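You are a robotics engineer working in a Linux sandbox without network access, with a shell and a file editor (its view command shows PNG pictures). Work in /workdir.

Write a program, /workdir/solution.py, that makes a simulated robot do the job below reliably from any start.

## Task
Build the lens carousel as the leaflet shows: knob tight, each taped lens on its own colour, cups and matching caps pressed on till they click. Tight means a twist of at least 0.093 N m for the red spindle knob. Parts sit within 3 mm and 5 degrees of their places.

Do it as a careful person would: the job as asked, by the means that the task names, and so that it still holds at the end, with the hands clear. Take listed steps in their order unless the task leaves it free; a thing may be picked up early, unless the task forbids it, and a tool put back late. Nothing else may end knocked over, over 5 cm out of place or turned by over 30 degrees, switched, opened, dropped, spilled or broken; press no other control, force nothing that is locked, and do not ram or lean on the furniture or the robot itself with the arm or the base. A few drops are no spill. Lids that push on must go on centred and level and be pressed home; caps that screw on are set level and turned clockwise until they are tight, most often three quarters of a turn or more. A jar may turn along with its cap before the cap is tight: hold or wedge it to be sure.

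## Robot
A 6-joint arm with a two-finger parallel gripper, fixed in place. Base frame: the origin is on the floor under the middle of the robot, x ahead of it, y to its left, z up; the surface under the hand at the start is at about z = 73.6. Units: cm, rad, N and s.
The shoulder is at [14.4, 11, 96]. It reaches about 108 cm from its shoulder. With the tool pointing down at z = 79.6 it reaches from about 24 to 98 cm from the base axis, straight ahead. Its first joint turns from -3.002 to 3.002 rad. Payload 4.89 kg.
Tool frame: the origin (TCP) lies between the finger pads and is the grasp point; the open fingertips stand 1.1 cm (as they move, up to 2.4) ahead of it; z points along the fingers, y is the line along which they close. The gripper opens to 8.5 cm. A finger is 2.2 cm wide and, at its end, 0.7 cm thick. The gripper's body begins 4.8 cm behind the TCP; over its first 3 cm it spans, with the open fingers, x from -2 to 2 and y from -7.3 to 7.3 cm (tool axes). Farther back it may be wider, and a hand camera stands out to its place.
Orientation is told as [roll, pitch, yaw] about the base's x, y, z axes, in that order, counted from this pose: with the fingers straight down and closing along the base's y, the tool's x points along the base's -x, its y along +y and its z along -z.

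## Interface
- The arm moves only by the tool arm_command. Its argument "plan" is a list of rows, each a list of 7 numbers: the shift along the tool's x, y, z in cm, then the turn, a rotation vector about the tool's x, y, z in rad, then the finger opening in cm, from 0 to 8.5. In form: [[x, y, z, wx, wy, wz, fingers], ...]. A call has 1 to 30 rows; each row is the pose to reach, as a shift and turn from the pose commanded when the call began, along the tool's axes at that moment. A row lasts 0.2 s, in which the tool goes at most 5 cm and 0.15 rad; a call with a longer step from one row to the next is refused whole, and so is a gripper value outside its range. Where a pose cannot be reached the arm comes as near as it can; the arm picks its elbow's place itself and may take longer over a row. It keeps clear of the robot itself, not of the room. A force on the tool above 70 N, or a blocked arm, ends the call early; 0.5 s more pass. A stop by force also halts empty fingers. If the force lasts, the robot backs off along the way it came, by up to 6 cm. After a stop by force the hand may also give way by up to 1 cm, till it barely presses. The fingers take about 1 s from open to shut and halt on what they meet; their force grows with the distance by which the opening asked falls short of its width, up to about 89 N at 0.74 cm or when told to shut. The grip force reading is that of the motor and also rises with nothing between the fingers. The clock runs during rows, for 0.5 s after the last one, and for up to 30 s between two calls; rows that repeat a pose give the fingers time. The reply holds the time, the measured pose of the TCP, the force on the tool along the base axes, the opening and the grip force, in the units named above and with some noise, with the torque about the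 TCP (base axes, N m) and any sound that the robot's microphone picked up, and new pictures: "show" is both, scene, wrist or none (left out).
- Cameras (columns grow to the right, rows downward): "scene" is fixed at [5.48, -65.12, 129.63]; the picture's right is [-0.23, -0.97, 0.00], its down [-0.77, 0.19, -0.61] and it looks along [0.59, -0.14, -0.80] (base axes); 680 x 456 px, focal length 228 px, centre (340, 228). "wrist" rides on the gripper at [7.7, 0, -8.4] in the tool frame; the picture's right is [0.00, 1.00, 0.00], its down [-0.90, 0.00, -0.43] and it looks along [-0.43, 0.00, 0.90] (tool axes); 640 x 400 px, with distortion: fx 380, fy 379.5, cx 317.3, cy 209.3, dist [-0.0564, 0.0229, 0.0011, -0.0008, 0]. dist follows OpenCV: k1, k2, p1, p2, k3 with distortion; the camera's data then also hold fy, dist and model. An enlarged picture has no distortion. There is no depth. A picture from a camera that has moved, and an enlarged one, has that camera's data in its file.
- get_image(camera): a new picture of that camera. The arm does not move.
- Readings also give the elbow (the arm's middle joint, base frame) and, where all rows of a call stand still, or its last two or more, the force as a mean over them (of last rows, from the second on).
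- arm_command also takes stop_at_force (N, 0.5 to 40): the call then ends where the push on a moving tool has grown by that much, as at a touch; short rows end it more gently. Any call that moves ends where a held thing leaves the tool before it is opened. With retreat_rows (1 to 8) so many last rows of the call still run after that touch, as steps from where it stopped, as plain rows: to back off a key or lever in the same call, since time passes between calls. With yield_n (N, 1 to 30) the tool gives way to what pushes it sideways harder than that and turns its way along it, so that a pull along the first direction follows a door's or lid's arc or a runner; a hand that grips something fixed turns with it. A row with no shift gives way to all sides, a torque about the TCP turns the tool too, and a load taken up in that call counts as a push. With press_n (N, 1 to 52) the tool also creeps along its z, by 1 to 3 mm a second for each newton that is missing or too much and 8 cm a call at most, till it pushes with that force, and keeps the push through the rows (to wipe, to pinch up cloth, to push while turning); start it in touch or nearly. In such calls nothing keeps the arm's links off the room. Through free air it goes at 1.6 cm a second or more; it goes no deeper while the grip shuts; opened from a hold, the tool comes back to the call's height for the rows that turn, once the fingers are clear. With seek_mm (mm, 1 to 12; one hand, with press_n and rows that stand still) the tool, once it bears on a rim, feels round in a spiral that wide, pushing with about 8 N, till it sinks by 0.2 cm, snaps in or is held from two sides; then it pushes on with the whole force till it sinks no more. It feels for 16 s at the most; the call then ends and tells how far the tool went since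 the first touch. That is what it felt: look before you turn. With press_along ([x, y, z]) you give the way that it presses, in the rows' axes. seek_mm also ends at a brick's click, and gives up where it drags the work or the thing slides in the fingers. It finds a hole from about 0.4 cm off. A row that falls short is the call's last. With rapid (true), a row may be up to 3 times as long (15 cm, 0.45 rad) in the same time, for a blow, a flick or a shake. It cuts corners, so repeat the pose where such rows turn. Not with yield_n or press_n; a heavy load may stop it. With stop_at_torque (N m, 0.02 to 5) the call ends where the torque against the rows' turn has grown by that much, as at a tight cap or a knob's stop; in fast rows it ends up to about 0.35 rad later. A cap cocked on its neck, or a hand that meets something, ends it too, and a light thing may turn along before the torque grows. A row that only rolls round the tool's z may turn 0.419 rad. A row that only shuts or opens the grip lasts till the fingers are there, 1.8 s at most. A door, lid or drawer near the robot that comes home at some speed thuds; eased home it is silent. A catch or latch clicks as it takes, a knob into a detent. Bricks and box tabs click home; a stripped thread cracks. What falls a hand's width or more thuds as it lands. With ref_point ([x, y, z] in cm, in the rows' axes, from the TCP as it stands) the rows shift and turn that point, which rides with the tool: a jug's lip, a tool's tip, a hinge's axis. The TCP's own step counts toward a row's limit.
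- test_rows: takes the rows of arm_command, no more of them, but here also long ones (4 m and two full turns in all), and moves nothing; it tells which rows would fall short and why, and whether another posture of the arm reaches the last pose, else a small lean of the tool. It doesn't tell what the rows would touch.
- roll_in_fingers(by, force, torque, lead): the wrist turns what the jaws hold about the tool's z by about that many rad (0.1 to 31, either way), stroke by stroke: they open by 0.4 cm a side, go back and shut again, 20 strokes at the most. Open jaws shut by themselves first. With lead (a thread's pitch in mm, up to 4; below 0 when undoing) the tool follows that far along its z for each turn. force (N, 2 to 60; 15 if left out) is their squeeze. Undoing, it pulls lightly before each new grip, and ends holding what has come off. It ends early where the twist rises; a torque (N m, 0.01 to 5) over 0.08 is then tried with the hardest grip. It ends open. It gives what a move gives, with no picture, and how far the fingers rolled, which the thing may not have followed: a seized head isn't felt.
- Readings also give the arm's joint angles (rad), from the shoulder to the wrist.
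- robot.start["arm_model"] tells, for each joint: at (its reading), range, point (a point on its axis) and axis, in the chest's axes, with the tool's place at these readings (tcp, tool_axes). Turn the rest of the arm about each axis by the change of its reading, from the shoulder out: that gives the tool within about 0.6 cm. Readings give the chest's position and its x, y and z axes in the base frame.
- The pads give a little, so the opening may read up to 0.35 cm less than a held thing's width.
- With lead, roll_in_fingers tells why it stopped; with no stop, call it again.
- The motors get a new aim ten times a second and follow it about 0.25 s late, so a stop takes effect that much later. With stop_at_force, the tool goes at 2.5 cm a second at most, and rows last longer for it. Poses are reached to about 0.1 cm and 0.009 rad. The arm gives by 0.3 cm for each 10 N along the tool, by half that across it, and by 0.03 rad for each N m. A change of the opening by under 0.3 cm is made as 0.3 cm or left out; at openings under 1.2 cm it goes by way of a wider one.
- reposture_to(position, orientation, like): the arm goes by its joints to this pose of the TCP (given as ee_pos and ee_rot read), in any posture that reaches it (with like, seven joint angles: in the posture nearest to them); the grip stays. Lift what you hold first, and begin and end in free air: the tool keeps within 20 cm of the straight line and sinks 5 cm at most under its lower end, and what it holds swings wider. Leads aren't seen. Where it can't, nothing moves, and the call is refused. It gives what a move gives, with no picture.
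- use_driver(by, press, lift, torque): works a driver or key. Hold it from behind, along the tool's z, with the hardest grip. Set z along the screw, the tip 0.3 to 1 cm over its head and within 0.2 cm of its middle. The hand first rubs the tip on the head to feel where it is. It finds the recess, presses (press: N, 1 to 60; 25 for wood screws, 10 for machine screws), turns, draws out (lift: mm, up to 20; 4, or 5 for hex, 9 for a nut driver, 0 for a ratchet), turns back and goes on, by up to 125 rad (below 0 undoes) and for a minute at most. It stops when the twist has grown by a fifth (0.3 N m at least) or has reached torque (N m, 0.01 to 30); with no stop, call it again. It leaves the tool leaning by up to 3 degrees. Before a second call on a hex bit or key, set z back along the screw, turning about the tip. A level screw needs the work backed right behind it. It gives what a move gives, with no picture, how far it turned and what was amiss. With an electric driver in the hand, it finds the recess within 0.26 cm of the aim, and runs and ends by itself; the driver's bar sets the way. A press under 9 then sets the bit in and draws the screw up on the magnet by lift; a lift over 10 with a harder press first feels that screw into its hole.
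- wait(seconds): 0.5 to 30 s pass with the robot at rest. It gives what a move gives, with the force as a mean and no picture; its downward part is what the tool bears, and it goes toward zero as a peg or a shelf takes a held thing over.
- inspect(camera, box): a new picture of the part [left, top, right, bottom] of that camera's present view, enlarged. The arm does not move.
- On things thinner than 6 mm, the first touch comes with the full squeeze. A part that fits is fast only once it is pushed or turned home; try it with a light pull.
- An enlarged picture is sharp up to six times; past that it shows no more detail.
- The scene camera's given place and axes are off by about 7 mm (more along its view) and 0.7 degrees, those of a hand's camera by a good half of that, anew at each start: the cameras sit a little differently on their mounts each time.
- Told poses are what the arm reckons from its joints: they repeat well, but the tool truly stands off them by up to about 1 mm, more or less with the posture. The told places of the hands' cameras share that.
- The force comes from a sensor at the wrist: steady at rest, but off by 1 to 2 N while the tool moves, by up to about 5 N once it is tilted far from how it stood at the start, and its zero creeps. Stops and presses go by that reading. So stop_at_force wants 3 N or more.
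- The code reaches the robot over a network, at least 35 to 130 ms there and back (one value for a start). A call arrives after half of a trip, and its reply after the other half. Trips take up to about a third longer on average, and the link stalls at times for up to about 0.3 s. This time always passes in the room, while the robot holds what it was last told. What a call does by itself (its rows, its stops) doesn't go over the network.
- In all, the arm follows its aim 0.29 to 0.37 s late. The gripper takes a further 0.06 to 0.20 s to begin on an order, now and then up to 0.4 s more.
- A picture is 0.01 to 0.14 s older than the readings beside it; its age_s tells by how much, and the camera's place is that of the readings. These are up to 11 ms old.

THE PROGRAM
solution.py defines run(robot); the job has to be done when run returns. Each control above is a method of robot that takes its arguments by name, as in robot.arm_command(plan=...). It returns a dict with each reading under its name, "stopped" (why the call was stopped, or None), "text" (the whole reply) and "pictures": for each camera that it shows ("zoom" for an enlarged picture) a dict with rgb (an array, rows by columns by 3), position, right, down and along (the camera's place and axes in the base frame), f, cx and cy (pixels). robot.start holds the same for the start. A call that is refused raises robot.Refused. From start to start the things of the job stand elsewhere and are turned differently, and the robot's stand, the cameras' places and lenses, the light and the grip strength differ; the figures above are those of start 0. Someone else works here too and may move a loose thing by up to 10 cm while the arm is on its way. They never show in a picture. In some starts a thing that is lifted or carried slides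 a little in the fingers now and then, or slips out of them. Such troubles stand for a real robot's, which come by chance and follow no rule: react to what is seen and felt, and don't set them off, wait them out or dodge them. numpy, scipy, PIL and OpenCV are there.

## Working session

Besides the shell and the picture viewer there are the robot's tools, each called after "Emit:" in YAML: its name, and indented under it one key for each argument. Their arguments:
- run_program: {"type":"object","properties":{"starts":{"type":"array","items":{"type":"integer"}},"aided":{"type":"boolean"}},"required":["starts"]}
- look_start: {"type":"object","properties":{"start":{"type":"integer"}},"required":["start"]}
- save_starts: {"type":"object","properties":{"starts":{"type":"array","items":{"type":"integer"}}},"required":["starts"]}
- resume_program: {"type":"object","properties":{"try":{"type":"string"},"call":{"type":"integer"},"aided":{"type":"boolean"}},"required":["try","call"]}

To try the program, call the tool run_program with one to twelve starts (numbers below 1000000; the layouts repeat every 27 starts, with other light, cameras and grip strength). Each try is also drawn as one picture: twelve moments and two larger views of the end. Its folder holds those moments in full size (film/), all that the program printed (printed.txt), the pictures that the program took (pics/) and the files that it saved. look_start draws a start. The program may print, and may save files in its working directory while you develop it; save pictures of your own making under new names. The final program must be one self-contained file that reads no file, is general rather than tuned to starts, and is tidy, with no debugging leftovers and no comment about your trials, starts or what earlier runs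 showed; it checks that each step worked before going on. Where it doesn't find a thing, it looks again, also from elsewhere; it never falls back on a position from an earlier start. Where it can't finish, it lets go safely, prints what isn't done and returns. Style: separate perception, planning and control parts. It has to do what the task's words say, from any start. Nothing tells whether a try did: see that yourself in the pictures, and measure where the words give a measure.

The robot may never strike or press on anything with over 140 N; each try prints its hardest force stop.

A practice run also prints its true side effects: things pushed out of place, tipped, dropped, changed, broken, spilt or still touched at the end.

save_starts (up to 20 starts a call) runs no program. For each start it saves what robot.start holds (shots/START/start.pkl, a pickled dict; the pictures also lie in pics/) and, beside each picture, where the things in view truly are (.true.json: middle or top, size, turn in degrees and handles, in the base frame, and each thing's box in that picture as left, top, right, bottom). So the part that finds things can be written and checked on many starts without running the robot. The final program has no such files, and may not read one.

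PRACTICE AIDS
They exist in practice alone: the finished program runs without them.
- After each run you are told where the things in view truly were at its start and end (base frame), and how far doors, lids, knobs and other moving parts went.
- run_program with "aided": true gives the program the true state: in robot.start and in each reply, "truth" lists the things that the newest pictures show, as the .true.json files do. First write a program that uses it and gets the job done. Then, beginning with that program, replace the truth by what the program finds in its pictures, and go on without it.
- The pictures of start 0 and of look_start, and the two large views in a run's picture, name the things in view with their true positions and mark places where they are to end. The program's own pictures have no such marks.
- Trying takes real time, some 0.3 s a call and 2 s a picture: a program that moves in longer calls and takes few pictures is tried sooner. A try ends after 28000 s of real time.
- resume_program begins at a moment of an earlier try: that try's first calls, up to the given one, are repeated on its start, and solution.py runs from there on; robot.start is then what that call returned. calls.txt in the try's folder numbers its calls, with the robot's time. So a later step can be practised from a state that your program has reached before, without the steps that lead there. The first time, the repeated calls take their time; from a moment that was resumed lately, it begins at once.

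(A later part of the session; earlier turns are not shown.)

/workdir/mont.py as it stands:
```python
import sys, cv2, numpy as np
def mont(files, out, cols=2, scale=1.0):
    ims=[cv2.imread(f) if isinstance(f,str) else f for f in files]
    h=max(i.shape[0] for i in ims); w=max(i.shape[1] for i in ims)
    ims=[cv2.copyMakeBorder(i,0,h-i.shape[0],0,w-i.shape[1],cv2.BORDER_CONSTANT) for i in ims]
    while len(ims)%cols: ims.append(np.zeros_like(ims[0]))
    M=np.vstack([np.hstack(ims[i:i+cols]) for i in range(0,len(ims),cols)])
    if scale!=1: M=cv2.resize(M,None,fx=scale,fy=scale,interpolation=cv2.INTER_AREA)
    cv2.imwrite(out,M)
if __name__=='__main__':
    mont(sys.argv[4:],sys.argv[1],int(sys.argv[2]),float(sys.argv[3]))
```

```bash
cd /workdir; sed 's/ \/ joints allow.*//; s/stopped=stopped[^|]*/STOP/; s/ee_rot=[^]]*]//; s/moment=[^]]*]//' $(ls -d runs/* | tail -1)/printed.txt | grep -v '^left\|^open\|^lift' | cut -c1-200 | awk '/^== cup (white|blue)/{p=0} /^== (cup (green|yellow)|lens (green|white)|cap (green|white))/{p=1} /^== (lens|cap) (yellow|blue)/{p=0} p'
```

```text
== cup green
grip clock=277.8 ee_pos=[59.31, -34.41, 76.21]  contact_force=[-1.0, -0.2, 0.0]  gripper_width=5.4 finger_force=85.6 stopped=None | mean force: [-0.88, -0.29, -0.02]
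over [ 44.81 -47.88  81.66] clock=286.5 ee_pos=[44.84, -47.79, 81.66]  contact_force=[-0.3, -0.5, -0.5]  gripper_width=5.4 finger_force=86.1 stopped=None | mean force: [-0.33, -0.6, -0.71]
down 2.0 clock=288.1 ee_pos=[44.81, -47.87, 80.33]  contact_force=[-0.7, -0.7, 1.2]  gripper_width=5.4 finger_force=85.4 STOP| joints allow a turn about the tool's z of: [1.92, -4.014] / stopped in ro
bottom at 4.169175044090423
   4.14 5.4 ['mean force: [-0.7, -0.16, 2.7]'] []
   4.11 5.4 ['mean force: [-0.92, -0.23, 4.72]'] []
   4.08 5.4 ['mean force: [-0.98, 0.01, 6.91]'] []
   4.06 5.4 ['mean force: [-1.39, -0.69, 9.0]'] []
   4.06 5.4 ['mean force: [-1.1, -0.5, 9.25]'] []
   4.04 5.4 ['mean force: [-0.61, -0.84, 11.36]'] []
   4.02 5.4 ['mean force: [-0.97, 0.2, 13.85]'] []
   4.01 5.4 ['mean force: [-0.86, -0.24, 15.89]'] []
   3.94 5.4 ['mean force: [0.01, 0.09, 16.59]', 'heard: snap'] ['heard']
   3.94 5.4 ['mean force: [0.04, 0.21, 18.06]'] []
   3.94 5.4 ['mean force: [-0.06, 0.74, 20.4]'] []
   3.93 5.4 ['mean force: [-0.26, 1.3, 22.67]'] []
   3.93 5.4 ['mean force: [-0.43, 1.8, 24.97]'] []
   3.93 5.4 ['mean force: [-0.61, 2.29, 27.24]'] []
   3.92 5.4 ['mean force: [-0.77, 2.82, 29.57]'] []
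   3.91 5.4 ['mean force: [-0.97, 3.3, 31.81]'] []
   3.91 5.4 ['mean force: [1.05, 3.32, 33.96]'] []
   3.91 5.4 ['mean force: [-0.62, 4.12, 36.33]'] []
   3.91 5.4 ['mean force: [0.8, 4.32, 38.45]'] []
   3.91 5.4 ['mean force: [0.59, 4.86, 40.63]'] []
   3.90 5.4 ['mean force: [0.36, 5.42, 42.82]'] []
   3.90 5.4 ['mean force: [0.02, 6.04, 45.06]'] []
== cup yellow
grip clock=332.5 ee_pos=[32.04, -40.94, 76.16]  contact_force=[-0.6, 0.1, 0.0]  gripper_width=5.47 finger_force=86.2 stopped=None | mean force: [-0.66, 0.08, 0.32]
over [ 35.81 -50.36  81.66] clock=339.7 ee_pos=[35.75, -50.29, 81.68]  contact_force=[-0.4, 0.1, -0.1]  gripper_width=5.47 finger_force=86.2 stopped=None | mean force: [-0.53, 0.09, -0.41]
down 2.0 clock=341.1 ee_pos=[35.78, -50.31, 80.92]  contact_force=[-0.7, -1.4, 0.2]  gripper_width=5.47 finger_force=86.1 STOP| joints allow a turn about the tool's z of: [3.665, -2.269] / stopped in 
bottom at 4.759175044090426
   4.73 5.47 ['mean force: [-0.99, -0.5, 0.76]'] []
   4.71 5.47 ['mean force: [-1.43, -0.17, 3.06]'] []
   4.71 5.47 ['mean force: [-1.63, 0.25, 5.73]'] []
   4.69 5.47 ['mean force: [-1.76, -1.03, 7.74]'] []
   4.70 5.47 ['mean force: [-2.21, 1.56, 11.04]'] []
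   4.70 5.47 ['mean force: [-2.57, 0.41, 13.01]'] []
   4.69 5.47 ['mean force: [-2.83, 0.69, 15.15]'] []
   4.69 5.47 ['mean force: [-3.14, 1.17, 17.65]'] []
   4.69 5.47 ['mean force: [-3.48, 1.62, 19.92]'] []
   4.69 5.47 ['mean force: [-3.74, 2.02, 22.11]'] []
   4.69 5.47 ['mean force: [-3.85, 1.95, 22.54]'] []
   4.70 5.47 ['mean force: [-4.12, 2.63, 24.94]'] []
   4.70 5.47 ['mean force: [-4.35, 1.52, 27.36]'] []
   4.70 5.47 ['mean force: [-4.67, 3.33, 29.66]'] []
   4.70 5.47 ['mean force: [-7.29, 3.28, 32.16]'] []
   4.69 5.47 ['mean force: [-5.28, 2.62, 34.03]'] []
   4.69 5.47 ['mean force: [-5.47, 3.01, 36.4]'] []
   4.69 5.47 ['mean force: [-5.74, 3.48, 38.76]'] []
   4.69 5.47 ['mean force: [-6.0, 3.97, 41.15]'] []
   4.68 5.47 ['mean force: [-6.31, 4.37, 43.44]'] []
   4.65 5.47 ['mean force: [-6.48, 4.73, 45.39]'] []
== lens green
grip clock=497.6 ee_pos=[25.81, -61.5, 79.27]  contact_force=[-0.6, -0.2, -0.2]  gripper_width=5.68 finger_force=84.7 stopped=None | mean force: [-0.56, -0.01, -0.26]
over [ 44.81 -47.88  85.82] clock=505.2 ee_pos=[44.81, -47.89, 85.81]  contact_force=[-0.2, -0.5, -1.3]  gripper_width=5.68 finger_force=83.7 stopped=None | mean force: [-0.19, -0.35, -1.54]
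down 2.0 clock=506.9 ee_pos=[44.83, -47.93, 84.22]  contact_force=[-0.2, 0.3, 0.1]  gripper_width=5.68 finger_force=84.4 STOP| joints allow a turn about the tool's z of: [1.92, -4.014] / stopped in ro
bottom at 5.003139771734709
   4.99 5.68 ['mean force: [-0.15, 0.68, 1.83]'] []
   4.98 5.68 ['mean force: [-0.07, 1.36, 4.22]'] []
   4.97 5.68 ['mean force: [-0.04, 1.18, 4.39]'] []
   4.95 5.68 ['mean force: [-0.01, 1.77, 6.44]'] []
   4.97 5.68 ['mean force: [-0.31, 2.23, 9.09]'] []
   4.97 5.68 ['mean force: [1.17, 2.44, 11.23]'] []
   4.96 5.68 ['mean force: [-0.24, 3.17, 13.28]'] []
   4.95 5.68 ['mean force: [1.02, 3.45, 15.54]'] []
== lens white
grip clock=567.9 ee_pos=[21.25, -72.53, 80.13]  contact_force=[0.0, 0.0, -0.1]  gripper_width=5.07 finger_force=84.0 stopped=None | mean force: [0.21, 0.08, 0.0]
over [ 38.29 -59.36  86.64] clock=575.5 ee_pos=[38.24, -59.29, 86.72]  contact_force=[0.1, -0.2, -1.1]  gripper_width=5.07 finger_force=84.0 stopped=None | mean force: [0.16, -0.26, -1.29]
down 2.0 clock=577.2 ee_pos=[38.26, -59.37, 85.14]  contact_force=[0.9, 0.1, 0.5]  gripper_width=5.07 finger_force=83.9 STOP| joints allow a turn about the tool's z of: [2.094, -3.84] / stopped in row
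bottom at 5.0979519438411245
   5.09 5.07 ['mean force: [0.69, 0.28, 2.11]'] []
   5.08 5.07 ['mean force: [0.48, 0.49, 4.11]'] []
   5.07 5.07 ['mean force: [0.27, 0.68, 6.1]'] []
   5.07 5.07 ['mean force: [0.32, 0.62, 6.53]'] []
   5.06 5.07 ['mean force: [0.03, 1.04, 8.73]'] []
   5.06 5.07 ['mean force: [-0.31, -0.27, 10.63]'] []
   5.06 5.07 ['mean force: [-1.11, 1.55, 12.56]'] []
   5.05 5.07 ['mean force: [-1.51, 0.47, 14.65]'] []
```

```bash
cd /workdir; sed 's/ \/ joints allow.*//; s/stopped=stopped[^|]*/STOP/; s/moment=[^]]*]//' runs/010_start0/printed.txt | grep -v '^lift' | cut -c1-330 | awk '/^== cup (white|blue)/{p=1} /^== lens/{p=0} p'; grep '^left' runs/010_start0/printed.txt | sed -n 2p;  grep -A12 'lens yellow' runs/010_start0/printed.txt | cut -c1-200; python3 mont.py tmp/a.png 5 0.6 $(ls runs/010_start0/pics/*wrist.png | tail -n +2 | head -35)
```

```text
== cup white
grip clock=383.3 ee_pos=[22.14, -51.01, 76.19] ee_rot=[-0.005, 0.0, -1.263] contact_force=[0.0, 0.2, -0.5]  gripper_width=5.47 finger_force=85.0 stopped=None | mean force: [-0.02, 0.13, -0.37]
over [ 38.29 -59.36  81.66] clock=390.9 ee_pos=[38.31, -59.32, 81.69] ee_rot=[0.002, -0.002, -2.093] contact_force=[-0.3, -0.3, -0.3]  gripper_width=5.47 finger_force=84.9 stopped=None | mean force: [-0.27, -0.34, -0.45]
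down 2.0 clock=392.5 ee_pos=[38.33, -59.36, 80.32] ee_rot=[0.002, -0.002, -2.093] contact_force=[0.1, -0.5, 1.2]  gripper_width=5.47 finger_force=85.1 STOP| joints allow a turn about the tool's z of: [2.094, -3.84] / stopped in row 5: the force on the tool changed by as much as was asked; the commanded pose now lies on the row's
bottom at 4.159175044090418
   4.15 5.47 ['mean force: [-0.29, -0.15, 1.98]'] []
   4.12 5.47 ['mean force: [-0.52, -0.15, 3.48]'] []
   4.10 5.47 ['mean force: [-0.41, 0.25, 5.75]'] []
   4.10 5.47 ['mean force: [-0.21, 0.2, 5.78]'] []
   4.07 5.47 ['mean force: [-0.26, 0.89, 7.9]'] []
   4.02 5.47 ['mean force: [0.87, 1.51, 9.9]'] []
   4.01 5.47 ['mean force: [-0.37, 2.54, 12.38]'] []
   4.00 5.47 ['mean force: [0.97, 2.95, 14.44]'] []
   4.00 5.47 ['mean force: [1.04, 3.02, 14.51]'] []
   3.93 5.47 ['mean force: [1.44, 3.04, 16.94]', 'heard: snap'] ['heard']
   3.93 5.47 ['mean force: [1.34, 3.48, 19.25]'] []
   3.93 5.47 ['mean force: [1.28, 3.99, 21.31]'] []
   3.92 5.47 ['mean force: [1.11, 4.53, 23.48]'] []
   3.92 5.47 ['mean force: [1.0, 5.1, 25.6]'] []
   3.92 5.47 ['mean force: [0.81, 5.7, 27.64]'] []
   3.91 5.47 ['mean force: [0.63, 6.38, 29.92]'] []
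   3.91 5.47 ['mean force: [0.57, 6.92, 31.92]'] []
   3.90 5.47 ['mean force: [0.51, 7.38, 33.91]'] []
   3.90 5.47 ['mean force: [0.79, 7.36, 34.15]'] []
   3.90 5.47 ['mean force: [1.01, 8.42, 37.85]'] []
   3.89 5.47 ['mean force: [2.13, 8.8, 40.23]'] []
   3.89 5.47 ['mean force: [2.23, 9.0, 40.27]'] []
   3.88 5.47 ['mean force: [2.06, 9.69, 42.31]'] []
   3.88 5.47 ['mean force: [1.89, 10.36, 44.37]'] []
   3.87 5.43 ['mean force: [1.7, 11.01, 46.5]'] []
open clock=428.5 ee_pos=[38.56, -59.47, 80.09] ee_rot=[0.003, -0.011, -2.086] contact_force=[-0.6, -0.3, -0.6]  gripper_width=6.99 finger_force=0.0 stopped=None | mean force: [-0.57, -0.17, -0.41]
left [('pegged wooden platter', [41.6, -53.6, 78.3], 108.0, 0), ('red spindle knob', [41.5, -53.6, 82.1], 112.0, 0), ('grey lens cup', [35.7, -50.6, 78.8], 177.0, 0), ('grey lens cup', [38.5, -59.5, 78.6], 24.0, 0)]
== cup blue
grip clock=440.3 ee_pos=[14.35, -66.42, 76.12] ee_rot=[-0.002, 0.002, -1.339] contact_force=[0.4, 0.3, -0.4]  gripper_width=5.47 finger_force=84.6 stopped=None | mean force: [0.37, 0.21, -0.28]
over [ 47.29 -56.88  81.66] clock=448.5 ee_pos=[47.29, -56.84, 81.67] ee_rot=[-0.003, -0.002, -0.522] contact_force=[-0.6, 0.1, -0.2]  gripper_width=5.47 finger_force=84.0 stopped=None | mean force: [-0.41, -0.09, -0.25]
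down 2.0 clock=449.9 ee_pos=[47.28, -56.91, 80.9] ee_rot=[-0.003, -0.002, -0.522] contact_force=[-0.6, 0.5, 0.7]  gripper_width=5.47 finger_force=84.5 STOP| joints allow a turn about the tool's z of: [3.665, -2.443] / stopped in row 4: the force on the tool changed by as much as was asked; the commanded pose now lies on the row'
bottom at 4.73917504409043
   4.73 5.47 ['mean force: [-0.04, 0.5, 1.98]'] []
   4.66 5.47 ['mean force: [0.09, 0.24, 3.28]'] []
   4.66 5.47 ['mean force: [-0.72, 0.69, 4.55]'] []
   4.65 5.47 ['mean force: [-1.08, 0.99, 6.66]'] []
   4.65 5.47 ['mean force: [-1.35, 1.25, 8.76]'] []
   4.65 5.47 ['mean force: [-1.71, 0.21, 10.59]'] []
   4.64 5.47 ['mean force: [-1.89, 2.03, 12.93]'] []
   4.64 5.47 ['mean force: [-2.28, 0.88, 14.77]'] []
   4.64 5.47 ['mean force: [-2.53, 1.2, 16.82]'] []
   4.63 5.47 ['mean force: [-2.8, 1.54, 18.9]'] []
   4.63 5.47 ['mean force: [-3.13, 1.9, 21.0]'] []
   4.62 5.47 ['mean force: [-3.34, 2.3, 23.05]'] []
   4.61 5.47 ['mean force: [-3.58, 2.7, 25.14]'] []
   4.61 5.47 ['mean force: [-3.98, 1.33, 26.91]'] []
   4.61 5.47 ['mean force: [-4.26, 1.64, 28.91]'] []
   4.61 5.47 ['mean force: [-4.54, 1.97, 30.9]'] []
   4.61 5.47 ['mean force: [-4.78, 2.3, 33.05]'] []
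   4.61 5.47 ['mean force: [-5.05, 2.69, 35.11]'] []
   4.61 5.47 ['mean force: [-5.33, 3.09, 37.25]'] []
   4.61 5.47 ['mean force: [-5.54, 3.54, 39.31]'] []
   4.61 5.47 ['mean force: [-5.86, 2.16, 41.09]'] []
   4.56 5.47 ['mean force: [-5.51, 3.57, 42.94]'] []
   4.56 5.47 ['mean force: [-3.96, 1.55, 44.56]'] []
   4.54 5.47 ['mean force: [-4.03, 1.63, 46.13]'] []
open clock=484.8 ee_pos=[47.28, -57.19, 80.83] ee_rot=[-0.003, -0.01, -0.522] contact_force=[0.2, 0.3, -0.9]  gripper_width=7.05 finger_force=0.0 stopped=None | mean force: [0.14, 0.27, -0.49]
left [('pegged wooden platter', [41.5, -53.6, 78.3], 105.0, 0), ('yellow-taped lens', [52.8, -65.4, 75.9], -29.0, 0), ('red spindle knob', [41.5, -53.6, 82.1], 112.0, 0), ('grey lens cup', [44.8, -47.9, 78.6], 72.0, 0), ('grey lens cup', [38.2, -59.4, 78.6], 22.0, 0), ('grey lens cup', [47.2, -56.9, 78.8], -2.0, 0)]
left [('pegged wooden platter', [41.5, -53.7, 78.3], 106.0, 0), ('brass collar', [41.6, -53.7, 80.6], 164.0, 0), ('red spindle knob', [41.5, -53.6, 82.1], 112.0, 0), ('grey lens cup', [44.7, -47.9, 78.6], 73.0, 0), ('grey lens cup', [35.7, -50.5, 78.8], 175.0, 0)]
== lens yellow
grip clock=532.8 ee_pos=[52.77, -65.39, 77.39] ee_rot=[0.0, -0.004, -0.949] contact_force=[0.3, 0.0, 0.1] moment=[0.03, 0.04, -0.01] gripper_width=5.24 finger_force=84.3 stopped=None | mean force: [0.
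lift clock=535.1 ee_pos=[52.8, -65.48, 98.66] ee_rot=[0.0, -0.004, -0.949] contact_force=[0.4, 0.4, -1.9] moment=[-0.04, 0.07, -0.02] gripper_width=5.24 finger_force=84.1 stopped=None | mean force: [0
over [ 35.81 -50.36  84.  ] clock=540.8 ee_pos=[35.77, -50.32, 83.93] ee_rot=[-0.002, -0.002, -0.52] contact_force=[-0.1, 0.2, -0.7] moment=[-0.02, -0.01, -0.01] gripper_width=5.24 finger_force=83.8 s
down 2.0 clock=542.5 ee_pos=[35.77, -50.37, 82.52] ee_rot=[-0.002, -0.004, -0.52] contact_force=[0.1, 0.5, 1.2] moment=[-0.02, 0.01, -0.01] gripper_width=5.24 finger_force=84.2 stopped=stopped in row 
bottom at 5.117463384895842
   5.11 5.24 ['mean force: [0.21, 0.35, 1.82]'] []
   5.08 5.24 ['mean force: [0.1, 0.35, 3.8]'] []
   5.06 5.24 ['mean force: [0.05, 0.49, 4.33]'] []
   5.01 5.24 ['mean force: [-0.74, 0.6, 5.93]'] []
   4.97 5.24 ['mean force: [-0.77, -0.12, 8.61]'] []
   4.94 5.24 ['mean force: [-1.89, 1.9, 10.96]', 'heard: snap'] ['heard']
   4.94 5.24 ['mean force: [-1.99, 1.74, 11.08]'] []
```

View /workdir/tmp/a.png

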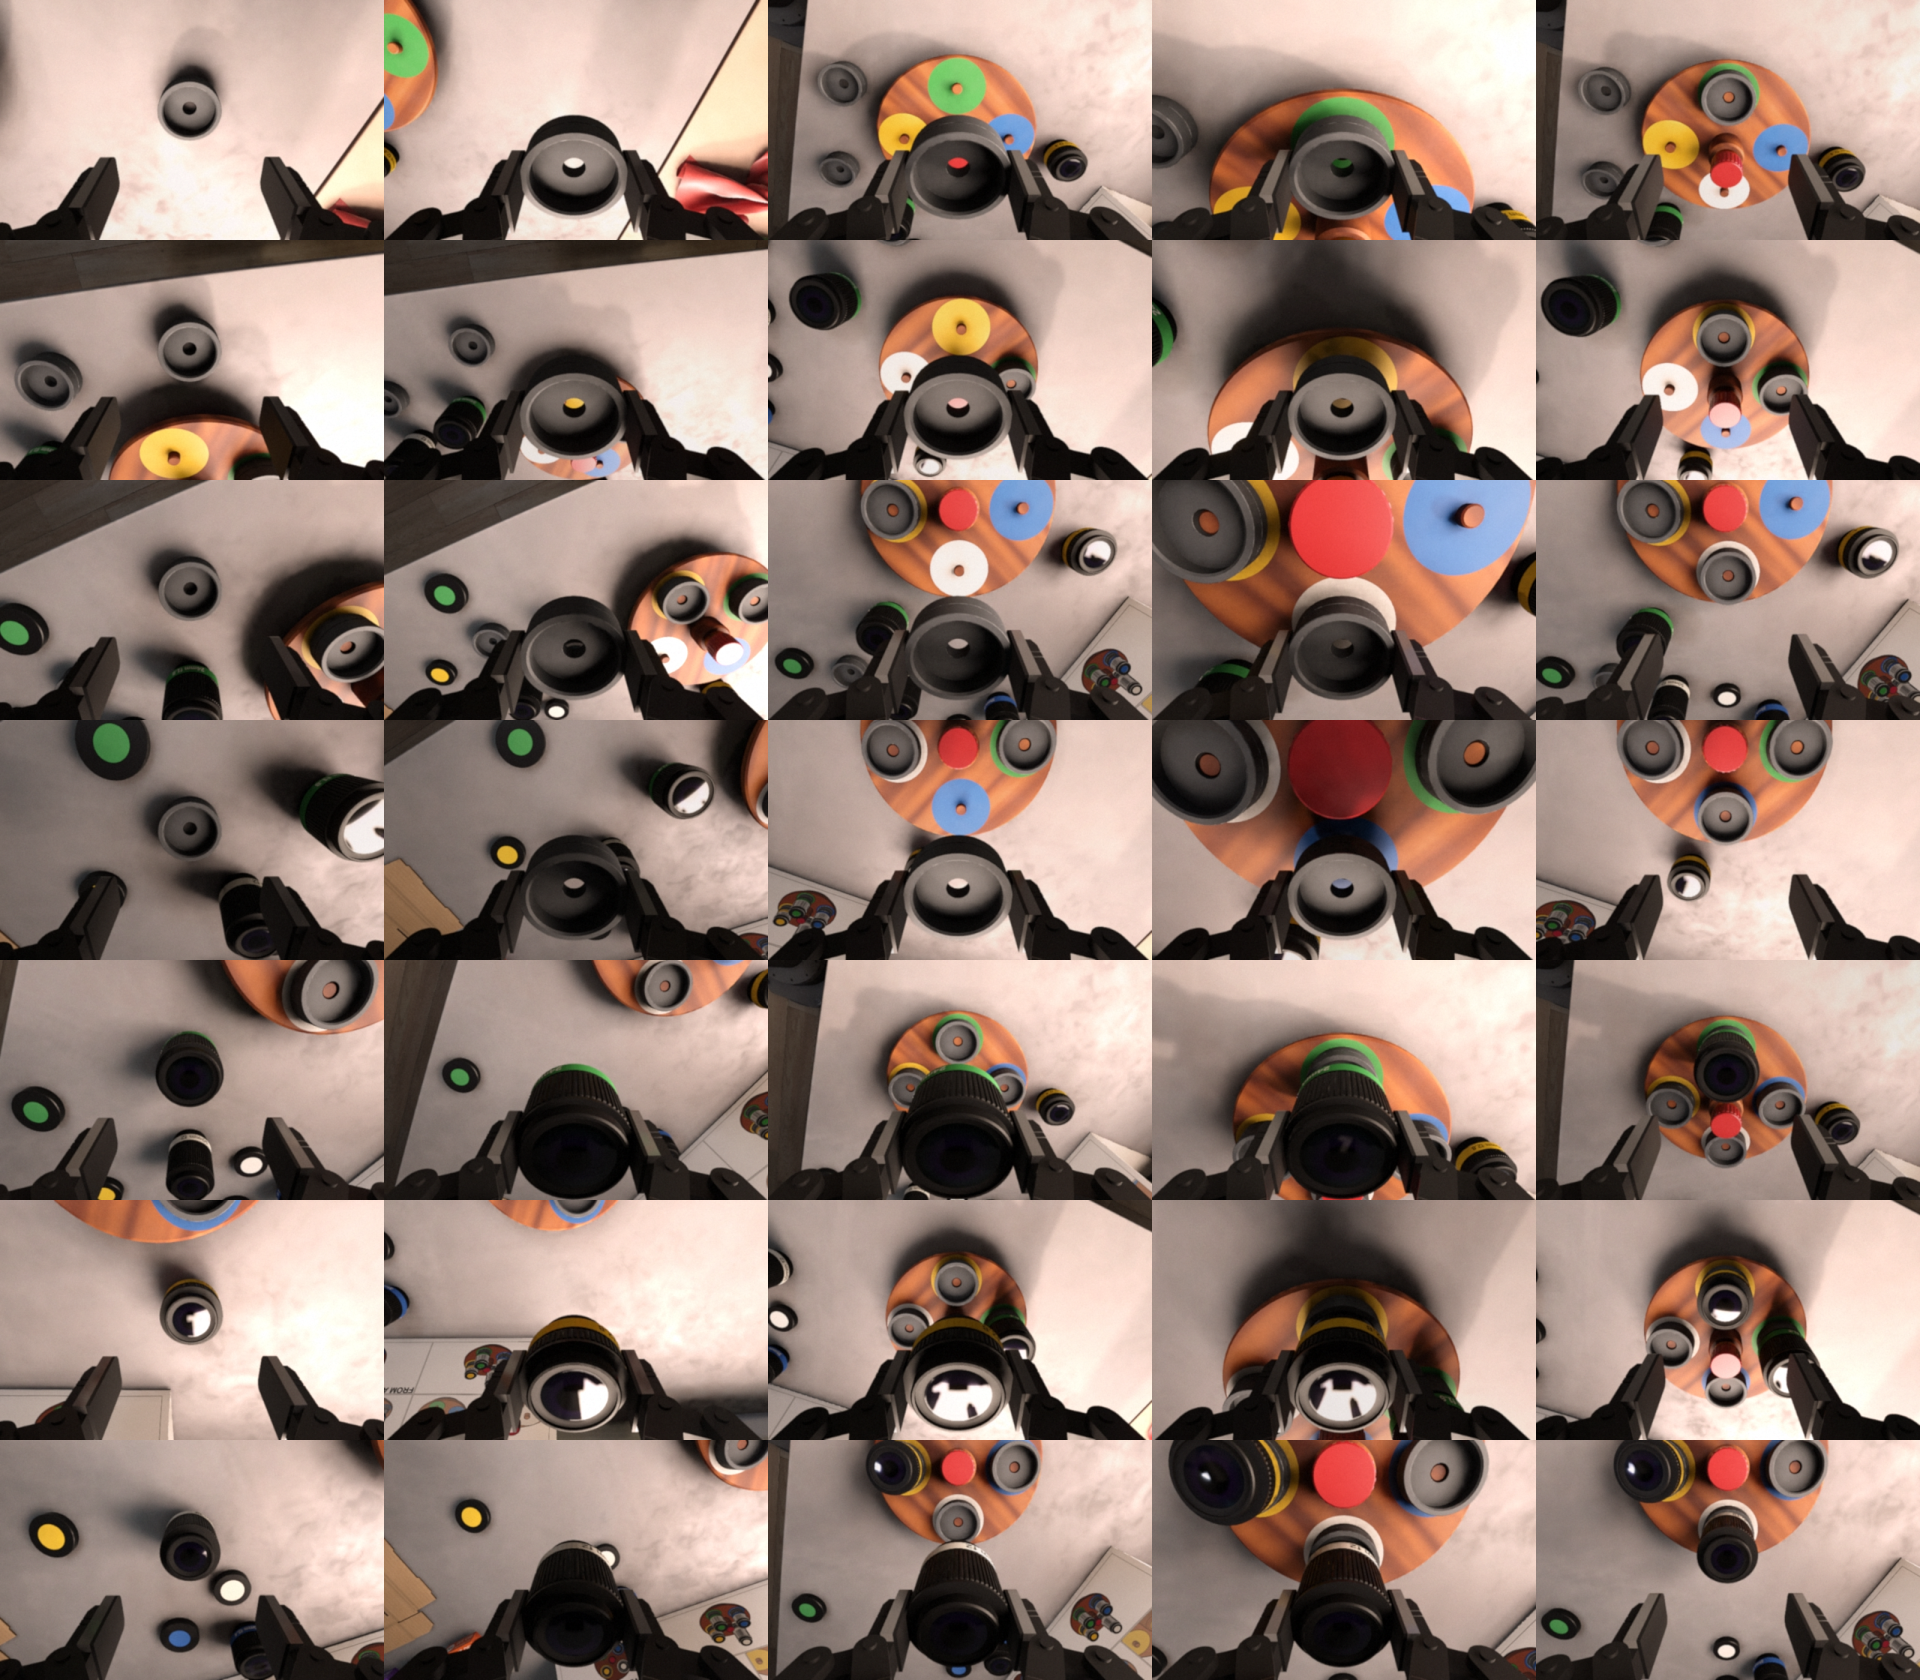

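```bash
cd /workdir; ls; cat base.py; cat exp.py; cat solution.py
```

```text
__pycache__
base.py
cal0.py
exp.py
mont.py
pics
prof0.py
runs
shots
solution.py
start0
tmp
vis.py
import numpy as np, math
from scipy.spatial.transform import Rotation as Rot
R0=np.diag([-1.,1.,-1.])
def Rz(a): return Rot.from_rotvec([0,0,a]).as_matrix()
def Ry(a): return Rot.from_rotvec([0,a,0]).as_matrix()
def Rx(a): return Rot.from_rotvec([a,0,0]).as_matrix()
def tool(yaw,lean=0.): return Rz(yaw)@Ry(-lean)@R0
def pose(r): return np.array(r['ee_pos'],float), Rot.from_euler('xyz',r['ee_rot']).as_matrix()@R0
def tip(w):
    f=lambda w: 5.715*math.sqrt(1-((w/2-0.5)/5.715)**2)
    return 1.1+f(w)-f(8.5)
def brief(r):
    return ' '.join(f'{k}={r.get(k)}' for k in ['clock','ee_pos','ee_rot','contact_force','moment','gripper_width','finger_force','stopped'])+' | '+' / '.join(l for l in r['text'].split('\n') if not l.startswith(('clock','ee_','contact_force','moment','gripper_w','finger_f','joint an','elbow','chest')))
class Arm:
    def __init__(s,robot,grip=8.5):
        s.r=robot; s.last=robot.start; s.p,s.R=pose(robot.start); s.g=grip
    def sync(s): s.p,s.R=pose(s.last)
    def call(s,rows,**k):
        s.last=s.r.arm_command(plan=[[float(x) for x in r] for r in rows],**k); return s.last
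    def yl(s):
        q=s.last['joint angles']; M=s.R@R0
        yaw=math.atan2(-M[0,1],M[1,1]); ref=q[0]-q[6]; yaw=ref+(yaw-ref+math.pi)%(2*math.pi)-math.pi
        return yaw, math.asin(M[2,0])
    def go(s,p,yaw=None,lean=None,g=None,step=4.0,turn=0.14,hold=0,**k):
        s.sync(); y0,l0=s.yl(); yaw=y0 if yaw is None else yaw; lean=l0 if lean is None else lean
        if g is not None: s.g=g
        p=np.array(p,float)
        for it in range(8):
            s.sync(); y0,l0=s.yl()
            n=max(1,int(math.ceil(max(np.linalg.norm(p-s.p)/step,(math.hypot(yaw-y0,lean-l0)+0.015)/turn))))
            m=min(n,30-hold,int(2.9*n/(abs(yaw-y0)+abs(lean-l0)+1e-9)))
            rows=[[*(s.R.T@(p-s.p)*i/n),*Rot.from_matrix(s.R.T@tool(y0+(yaw-y0)*i/n,l0+(lean-l0)*i/n)).as_rotvec(),s.g] for i in range(1,m+1)]
            if m==n: rows+=[rows[-1]]*hold
            r=s.call(rows,**(k if m==n else {a:b for a,b in k.items() if a!='show'}))
            s.sync()
            if 'out of reach' in r['text']: raise RuntimeError('SHORT '+brief(r))
            if r['stopped']: return r
            if m==n: return r
    def grip(s,g,hold=1,**k):
        s.g=g; return s.call([[0,0,0,0,0,0,g]]*hold,**k)
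def proj(pic,c):
    d=np.array(c)-pic['position']; z=d@pic['along']
    x,y=(d@pic['right'])/z,(d@pic['down'])/z
    if 'dist' in pic and pic['dist'] is not None:
        k=pic['dist']; r2=x*x+y*y; s=1+k[0]*r2+k[1]*r2*r2; x,y=x*s,y*s
    return pic['cx']+pic['f']*x, pic['cy']+pic['f']*y, z
def zoom(robot,pic,c,rad,cam='wrist'):
    u,v,z=proj(pic,c); h=pic['f']*rad/z; H,W=pic['rgb'].shape[:2]
    return robot.inspect(camera=cam,box=[max(0,u-h),max(0,v-h),min(W,u+h),min(H,v+h)])
from base import *
def truth(r): return {t['name']:t for t in r['truth']}
def yaw_of(c): return math.atan2(c[1],c[0]-6)
def pick(a,c,zb,w,above,yaw,safe,sq=0.4):
    R=yaw; z=zb+above+tip(w)
    a.go([a.p[0],a.p[1],safe]); a.go([c[0],c[1],safe],R,0,g=min(8.5,w+2.2))
    a.go([c[0],c[1],z+9],R,0,hold=2,show='wrist')
    a.go([c[0],c[1],z+2],R,0,hold=1)
    a.go([c[0],c[1],z],R,0,hold=1,step=1,stop_at_force=8)
    r=a.grip(w-sq,hold=2); print('grip',brief(r))
    r=a.go([c[0],c[1],safe],R,0,hold=2,show='wrist'); print('lift',brief(r))
    return z-zb
def over(a,c,z,yaw,safe):
    R=yaw
    a.go([c[0],c[1],safe],R,0,hold=2,show='wrist')
    a.go([c[0],c[1],z+1],R,0,hold=2)
    r=a.go([c[0],c[1],z],R,0,hold=2,show='wrist'); print('over',np.round([c[0],c[1],z],2),brief(r))
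def down(a,dz,f=6,step=0.5,**k):
    a.sync(); n=int(math.ceil(dz/step))
    r=a.call([[0,0,dz*i/n,0,0,0,a.g] for i in range(1,n+1)]+[[0,0,dz,0,0,0,a.g]]*2,stop_at_force=f,**k); a.sync(); print('down',dz,brief(r)); return r
def leave(a,w,safe):
    r=a.grip(min(8.5,w+1.5)); print('open',brief(r)); a.sync()
    r=a.go([a.p[0],a.p[1],safe],hold=1,show='wrist')
    print('left',[(t['name'],t['centre'],t['yaw'],t['tilt']) for t in r['truth'] if np.hypot(*(np.array(t['centre'][:2])-a.p[:2]))<12])
def best_yaw(c,w,things):
    best=None; az=yaw_of(c)
    for d in np.arange(-1.6,1.61,0.1):
        y=az+d; e=np.array([-math.sin(y),math.cos(y)]); m=3.0
        for q,r in things:
            if np.hypot(*(np.array(q[:2])-c[:2]))<1: continue
            for s in np.linspace(-w/2-3,w/2+3,15):
                m=min(m,np.hypot(*(np.array(c[:2])+s*e-q[:2]))-r-1.1)
        m-=0.1*abs(d)
        if best is None or m>best[0]: best=(m,y)
    return best[1]
def press(a,h,z0,n=14,step=0.1):
    for i in range(n):
        r=a.call([[0,0,step,0,0,0,a.g]]*3); a.sync()
        print('   %.2f'%(a.p[2]-h-z0),r['gripper_width'],[l for l in r['text'].split('\n') if not l.startswith(('clock','ee_','contact_force','moment','gripper_w','finger_f','joint','elbow','chest'))], [k for k in r if 'sound' in k or 'hear' in k])
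        if r['contact_force'][2]>45 or r['stopped']: break
import sys,os
sys.path.insert(0,'/workdir')
from exp import *
def run(robot):
    a=Arm(robot,4.56); z0=73.62; safe=z0+21
    F=np.array([41.55,-53.62]); az=yaw_of(F)
    a.go([F[0],F[1],safe])
    S=json.load(open('/workdir/shots/0/pics/000_scene.true.json'))['things']+[dict(name='white-dotted cap',centre=[27.7,-78.2,74.2],size=[4.5,4.5,1.2])]
    def things(skip): return [(F,10.2)]+[(t['centre'],t['size'][0]/2) for t in S if t not in skip and t['name'].split()[-1] in('cup','lens','cap')]
    ang=dict(green=60.4,yellow=150.4,white=240.4,blue=330.4); done=[]
    def station(col):
        t=math.radians(ang[col]); y=az+(t-az+math.pi/2)%math.pi-math.pi/2
        return F+6.6*np.array([math.cos(t),math.sin(t)]),y
    cups=[t for t in S if 'cup' in t['name']]
    for t,col in zip(cups,ang):
        c=np.array(t['centre'][:2]); print('== cup',col)
        h=pick(a,c,z0,5.5,0.5,best_yaw(c,5.5,things(done)),safe,sq=0.9); done.append(t)
        q,y=station(col); over(a,q,z0+5.5+h,y,safe)
        down(a,2.0,f=4); print('bottom at',a.p[2]-h-z0); press(a,h,z0,25); leave(a,5.5,safe)
    for col in ang:
        t=[t for t in S if t['name']==col+'-taped lens'][0]; c=np.array(t['centre'][:2]); print('== lens',col); w,_,H=t['size']
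        h=pick(a,c,z0,w,H-0.8-2.2 if H>5 else 1.7,best_yaw(c,w,things(done)),safe+4,sq=0.9); done.append(t)
        q,y=station(col); over(a,q,z0+6.6+h,y,safe+4)
        down(a,2.0,f=4); print('bottom at',a.p[2]-h-z0); press(a,h,z0,8); leave(a,w,safe)
    for col in ang:
        H=[t for t in S if t['name']==col+'-taped lens'][0]['size'][2]
        t=[t for t in S if t['name']==col+'-dotted cap'][0]; c=np.array(t['centre'][:2]); print('== cap',col); w=t['size'][0]
        h=pick(a,c,z0,w,0.2,best_yaw(c,w,things(done)),safe,sq=0.9); done.append(t)
        q,y=station(col); over(a,q,z0+5.5+H+h,y,safe)
        down(a,1.6,f=4); print('bottom at',a.p[2]-h-z0,'top',5+H); press(a,h,z0,25); leave(a,w,safe)
import json
```

```bash
cd /workdir; cat vis.py; cat cal0.py; cat mont.py; ls shots/0 shots/0/pics runs/010_start0 runs/010_start0/pics | head -120
```

```text
import numpy as np, cv2, json, glob, os
from scipy.spatial.transform import Rotation as Rot
from scipy.optimize import least_squares
def load(f):
    d=json.load(open(f[:-4]+'.json'))
    d={k:(np.array(v,float) if isinstance(v,list) else v) for k,v in d.items()}
    d['rgb']=cv2.imread(f)[:,:,::-1].copy(); d['file']=f
    return d
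class V:
    def __init__(s,pic,m=None):
        s.pic=pic; s.rgb=pic['rgb']; s.f=pic['f']; s.fy=pic.get('fy',s.f); s.cx=pic['cx']; s.cy=pic['cy']; s.dist=pic.get('dist')
        A=np.array([pic['right'],pic['down'],pic['along']]); u,_,vt=np.linalg.svd(A); s.A0=u@vt; s.p0=np.array(pic['position'])
        s.set(np.zeros(6) if m is None else m)
        s.img=cv2.GaussianBlur(np.sqrt(s.rgb.astype(np.float32)/255+0.01),(0,0),0.8)
    def set(s,m):
        s.p=s.p0+m[:3]@s.A0; s.A=Rot.from_rotvec(m[3:6]).as_matrix()@s.A0
    def proj(s,P):
        q=(P-s.p)@s.A.T; x=q[...,0]/q[...,2]; y=q[...,1]/q[...,2]
        if s.dist is not None:
            k1,k2,p1,p2,k3=s.dist; r2=x*x+y*y; g=1+r2*(k1+r2*(k2+r2*k3))
            x,y=x*g+2*p1*x*y+p2*(r2+2*x*x), y*g+p1*(r2+2*y*y)+2*p2*x*y
        return np.stack([s.cx+s.f*x+OFF,s.cy+s.fy*y+OFF],-1)
    def samp(s,uv,img=None):
        img=s.img if img is None else img
        return cv2.remap(img,uv[...,0].astype(np.float32),uv[...,1].astype(np.float32),cv2.INTER_LINEAR,borderMode=cv2.BORDER_REPLICATE)
OFF=-0.5
def circ(c,r,n=90):
    t=np.arange(n)*2*np.pi/n
    return np.array(c)+r*np.stack([np.cos(t),np.sin(t),0*t],-1)
def edges(v,P,reach,thr=0.01):
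    uv=v.proj(P); t=np.roll(uv,-1,0)-np.roll(uv,1,0); t/=np.linalg.norm(t,axis=1)[:,None]; n=np.stack([t[:,1],-t[:,0]],1)
    k=np.arange(-reach-1,reach+1.01,0.5)
    S=v.samp(uv[:,None]+n[:,None]*k[None,:,None])
    g=np.linalg.norm(S[:,2:]-S[:,:-2],axis=2); k=k[1:-1]
    i=np.clip(g.argmax(1),1,len(k)-2); a=np.arange(len(P))
    y0,y1,y2=g[a,i-1],g[a,i],g[a,i+1]
    o=k[i]+0.5*np.clip(0.5*(y0-y2)/np.minimum(y0-2*y1+y2,-1e-9),-1,1)
    H,W=v.rgb.shape[:2]
    ok=(y1>thr)&(y1>=y0)&(y1>=y2)&(uv[:,0]>reach)&(uv[:,0]<W-reach)&(uv[:,1]>reach)&(uv[:,1]<H-reach)
    return uv+n*o[:,None],n,ok
from vis import *
import vis,sys
vis.OFF=float(sys.argv[1])
fs=sorted(glob.glob('runs/005_start0/pics/0*_wrist.png'))[1:11]+['runs/003_start0/pics/003_wrist.png','runs/003_start0/pics/005_zoom.png','runs/005_start0/pics/019_zoom.png']
vs=[V(load(f)) for f in fs]
def model(x):
    c=np.array([x[6],x[7],x[8]]); out=[]
    for k in range(4):
        a=x[9]+k*np.pi/2
        out.append(circ(c+x[10]*np.array([np.cos(a),np.sin(a),0]),x[11],60))
    out.append(circ([41.5+x[12],-53.7+x[13],x[14]],x[15],120))
    return out
x=np.array([0,0,0,0,0,0,70.8,-53.5,74.4,np.radians(128+45),6.6,3.3,0,0,74.9,7.5])
best=None
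for a in np.arange(0,90,2):
    x[9]=np.radians(a); v=vs[10]; n=0
    for P in model(x)[:4]:
        e,nn,ok=edges(v,P,6,0.06); n+=ok.sum()
    if best is None or n>best[0]: best=(n,a)
print(best); x[9]=np.radians(best[1])
for reach in [9,7,5,3,2,2]:
    obs=[]
    for v in vs:
        v.set(x[:6]); obs.append([edges(v,P,reach,0.03) for P in model(x)])
    def res(x,sep=False):
        out=[]; M=model(x)
        for v,ob in zip(vs,obs):
            v.set(x[:6]); out.append(np.concatenate([(((v.proj(P)-e)*n).sum(1))[ok] for P,(e,n,ok) in zip(M,ob)]))
        return out if sep else np.concatenate(out)
    x=least_squares(res,x,loss='cauchy',f_scale=reach/6,x_scale='jac').x
    print(reach,np.round(x,4),np.median(np.abs(res(x))))
print([(len(r),round(float(np.median(np.abs(r))),2)) for r in res(x,True)])
np.save('tmp/m0.npy',x[:6])
import sys, cv2, numpy as np
def mont(files, out, cols=2, scale=1.0):
    ims=[cv2.imread(f) if isinstance(f,str) else f for f in files]
    h=max(i.shape[0] for i in ims); w=max(i.shape[1] for i in ims)
    ims=[cv2.copyMakeBorder(i,0,h-i.shape[0],0,w-i.shape[1],cv2.BORDER_CONSTANT) for i in ims]
    while len(ims)%cols: ims.append(np.zeros_like(ims[0]))
    M=np.vstack([np.hstack(ims[i:i+cols]) for i in range(0,len(ims),cols)])
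    if scale!=1: M=cv2.resize(M,None,fx=scale,fy=scale,interpolation=cv2.INTER_AREA)
    cv2.imwrite(out,M)
if __name__=='__main__':
    mont(sys.argv[4:],sys.argv[1],int(sys.argv[2]),float(sys.argv[3]))
runs/010_start0:
calls.txt
film
film.png
pics
printed.txt
solution.py

runs/010_start0/pics:
079_wrist.json
079_wrist.png
083_wrist.json
083_wrist.png
088_wrist.json
088_wrist.png
089_wrist.json
089_wrist.png
091_wrist.json
091_wrist.png
118_wrist.json
118_wrist.png
121_wrist.json
121_wrist.png
126_wrist.json
126_wrist.png
127_wrist.json
127_wrist.png
129_wrist.json
129_wrist.png
155_wrist.json
155_wrist.png
158_wrist.json
158_wrist.png
163_wrist.json
163_wrist.png
164_wrist.json
164_wrist.png
166_wrist.json
166_wrist.png
196_wrist.json
196_wrist.png
199_wrist.json
199_wrist.png
203_wrist.json
203_wrist.png
204_wrist.json
204_wrist.png
206_wrist.json
206_wrist.png
235_wrist.json
235_wrist.png
238_wrist.json
238_wrist.png
242_wrist.json
242_wrist.png
244_wrist.json
244_wrist.png
246_wrist.json
246_wrist.png
257_wrist.json
257_wrist.png
260_wrist.json
260_wrist.png
265_wrist.json
265_wrist.png
266_wrist.json
266_wrist.png
268_wrist.json
268_wrist.png
279_wrist.json
279_wrist.png
283_wrist.json
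283_wrist.png
287_wrist.json
287_wrist.png
288_wrist.json
288_wrist.png
290_wrist.json
290_wrist.png
302_wrist.json
302_wrist.png

shots/0:
pics
start.pkl

shots/0/pics:
000_scene.json
000_scene.png
000_scene.true.json
000_wrist.json
000_wrist.png
000_wrist.true.json
```

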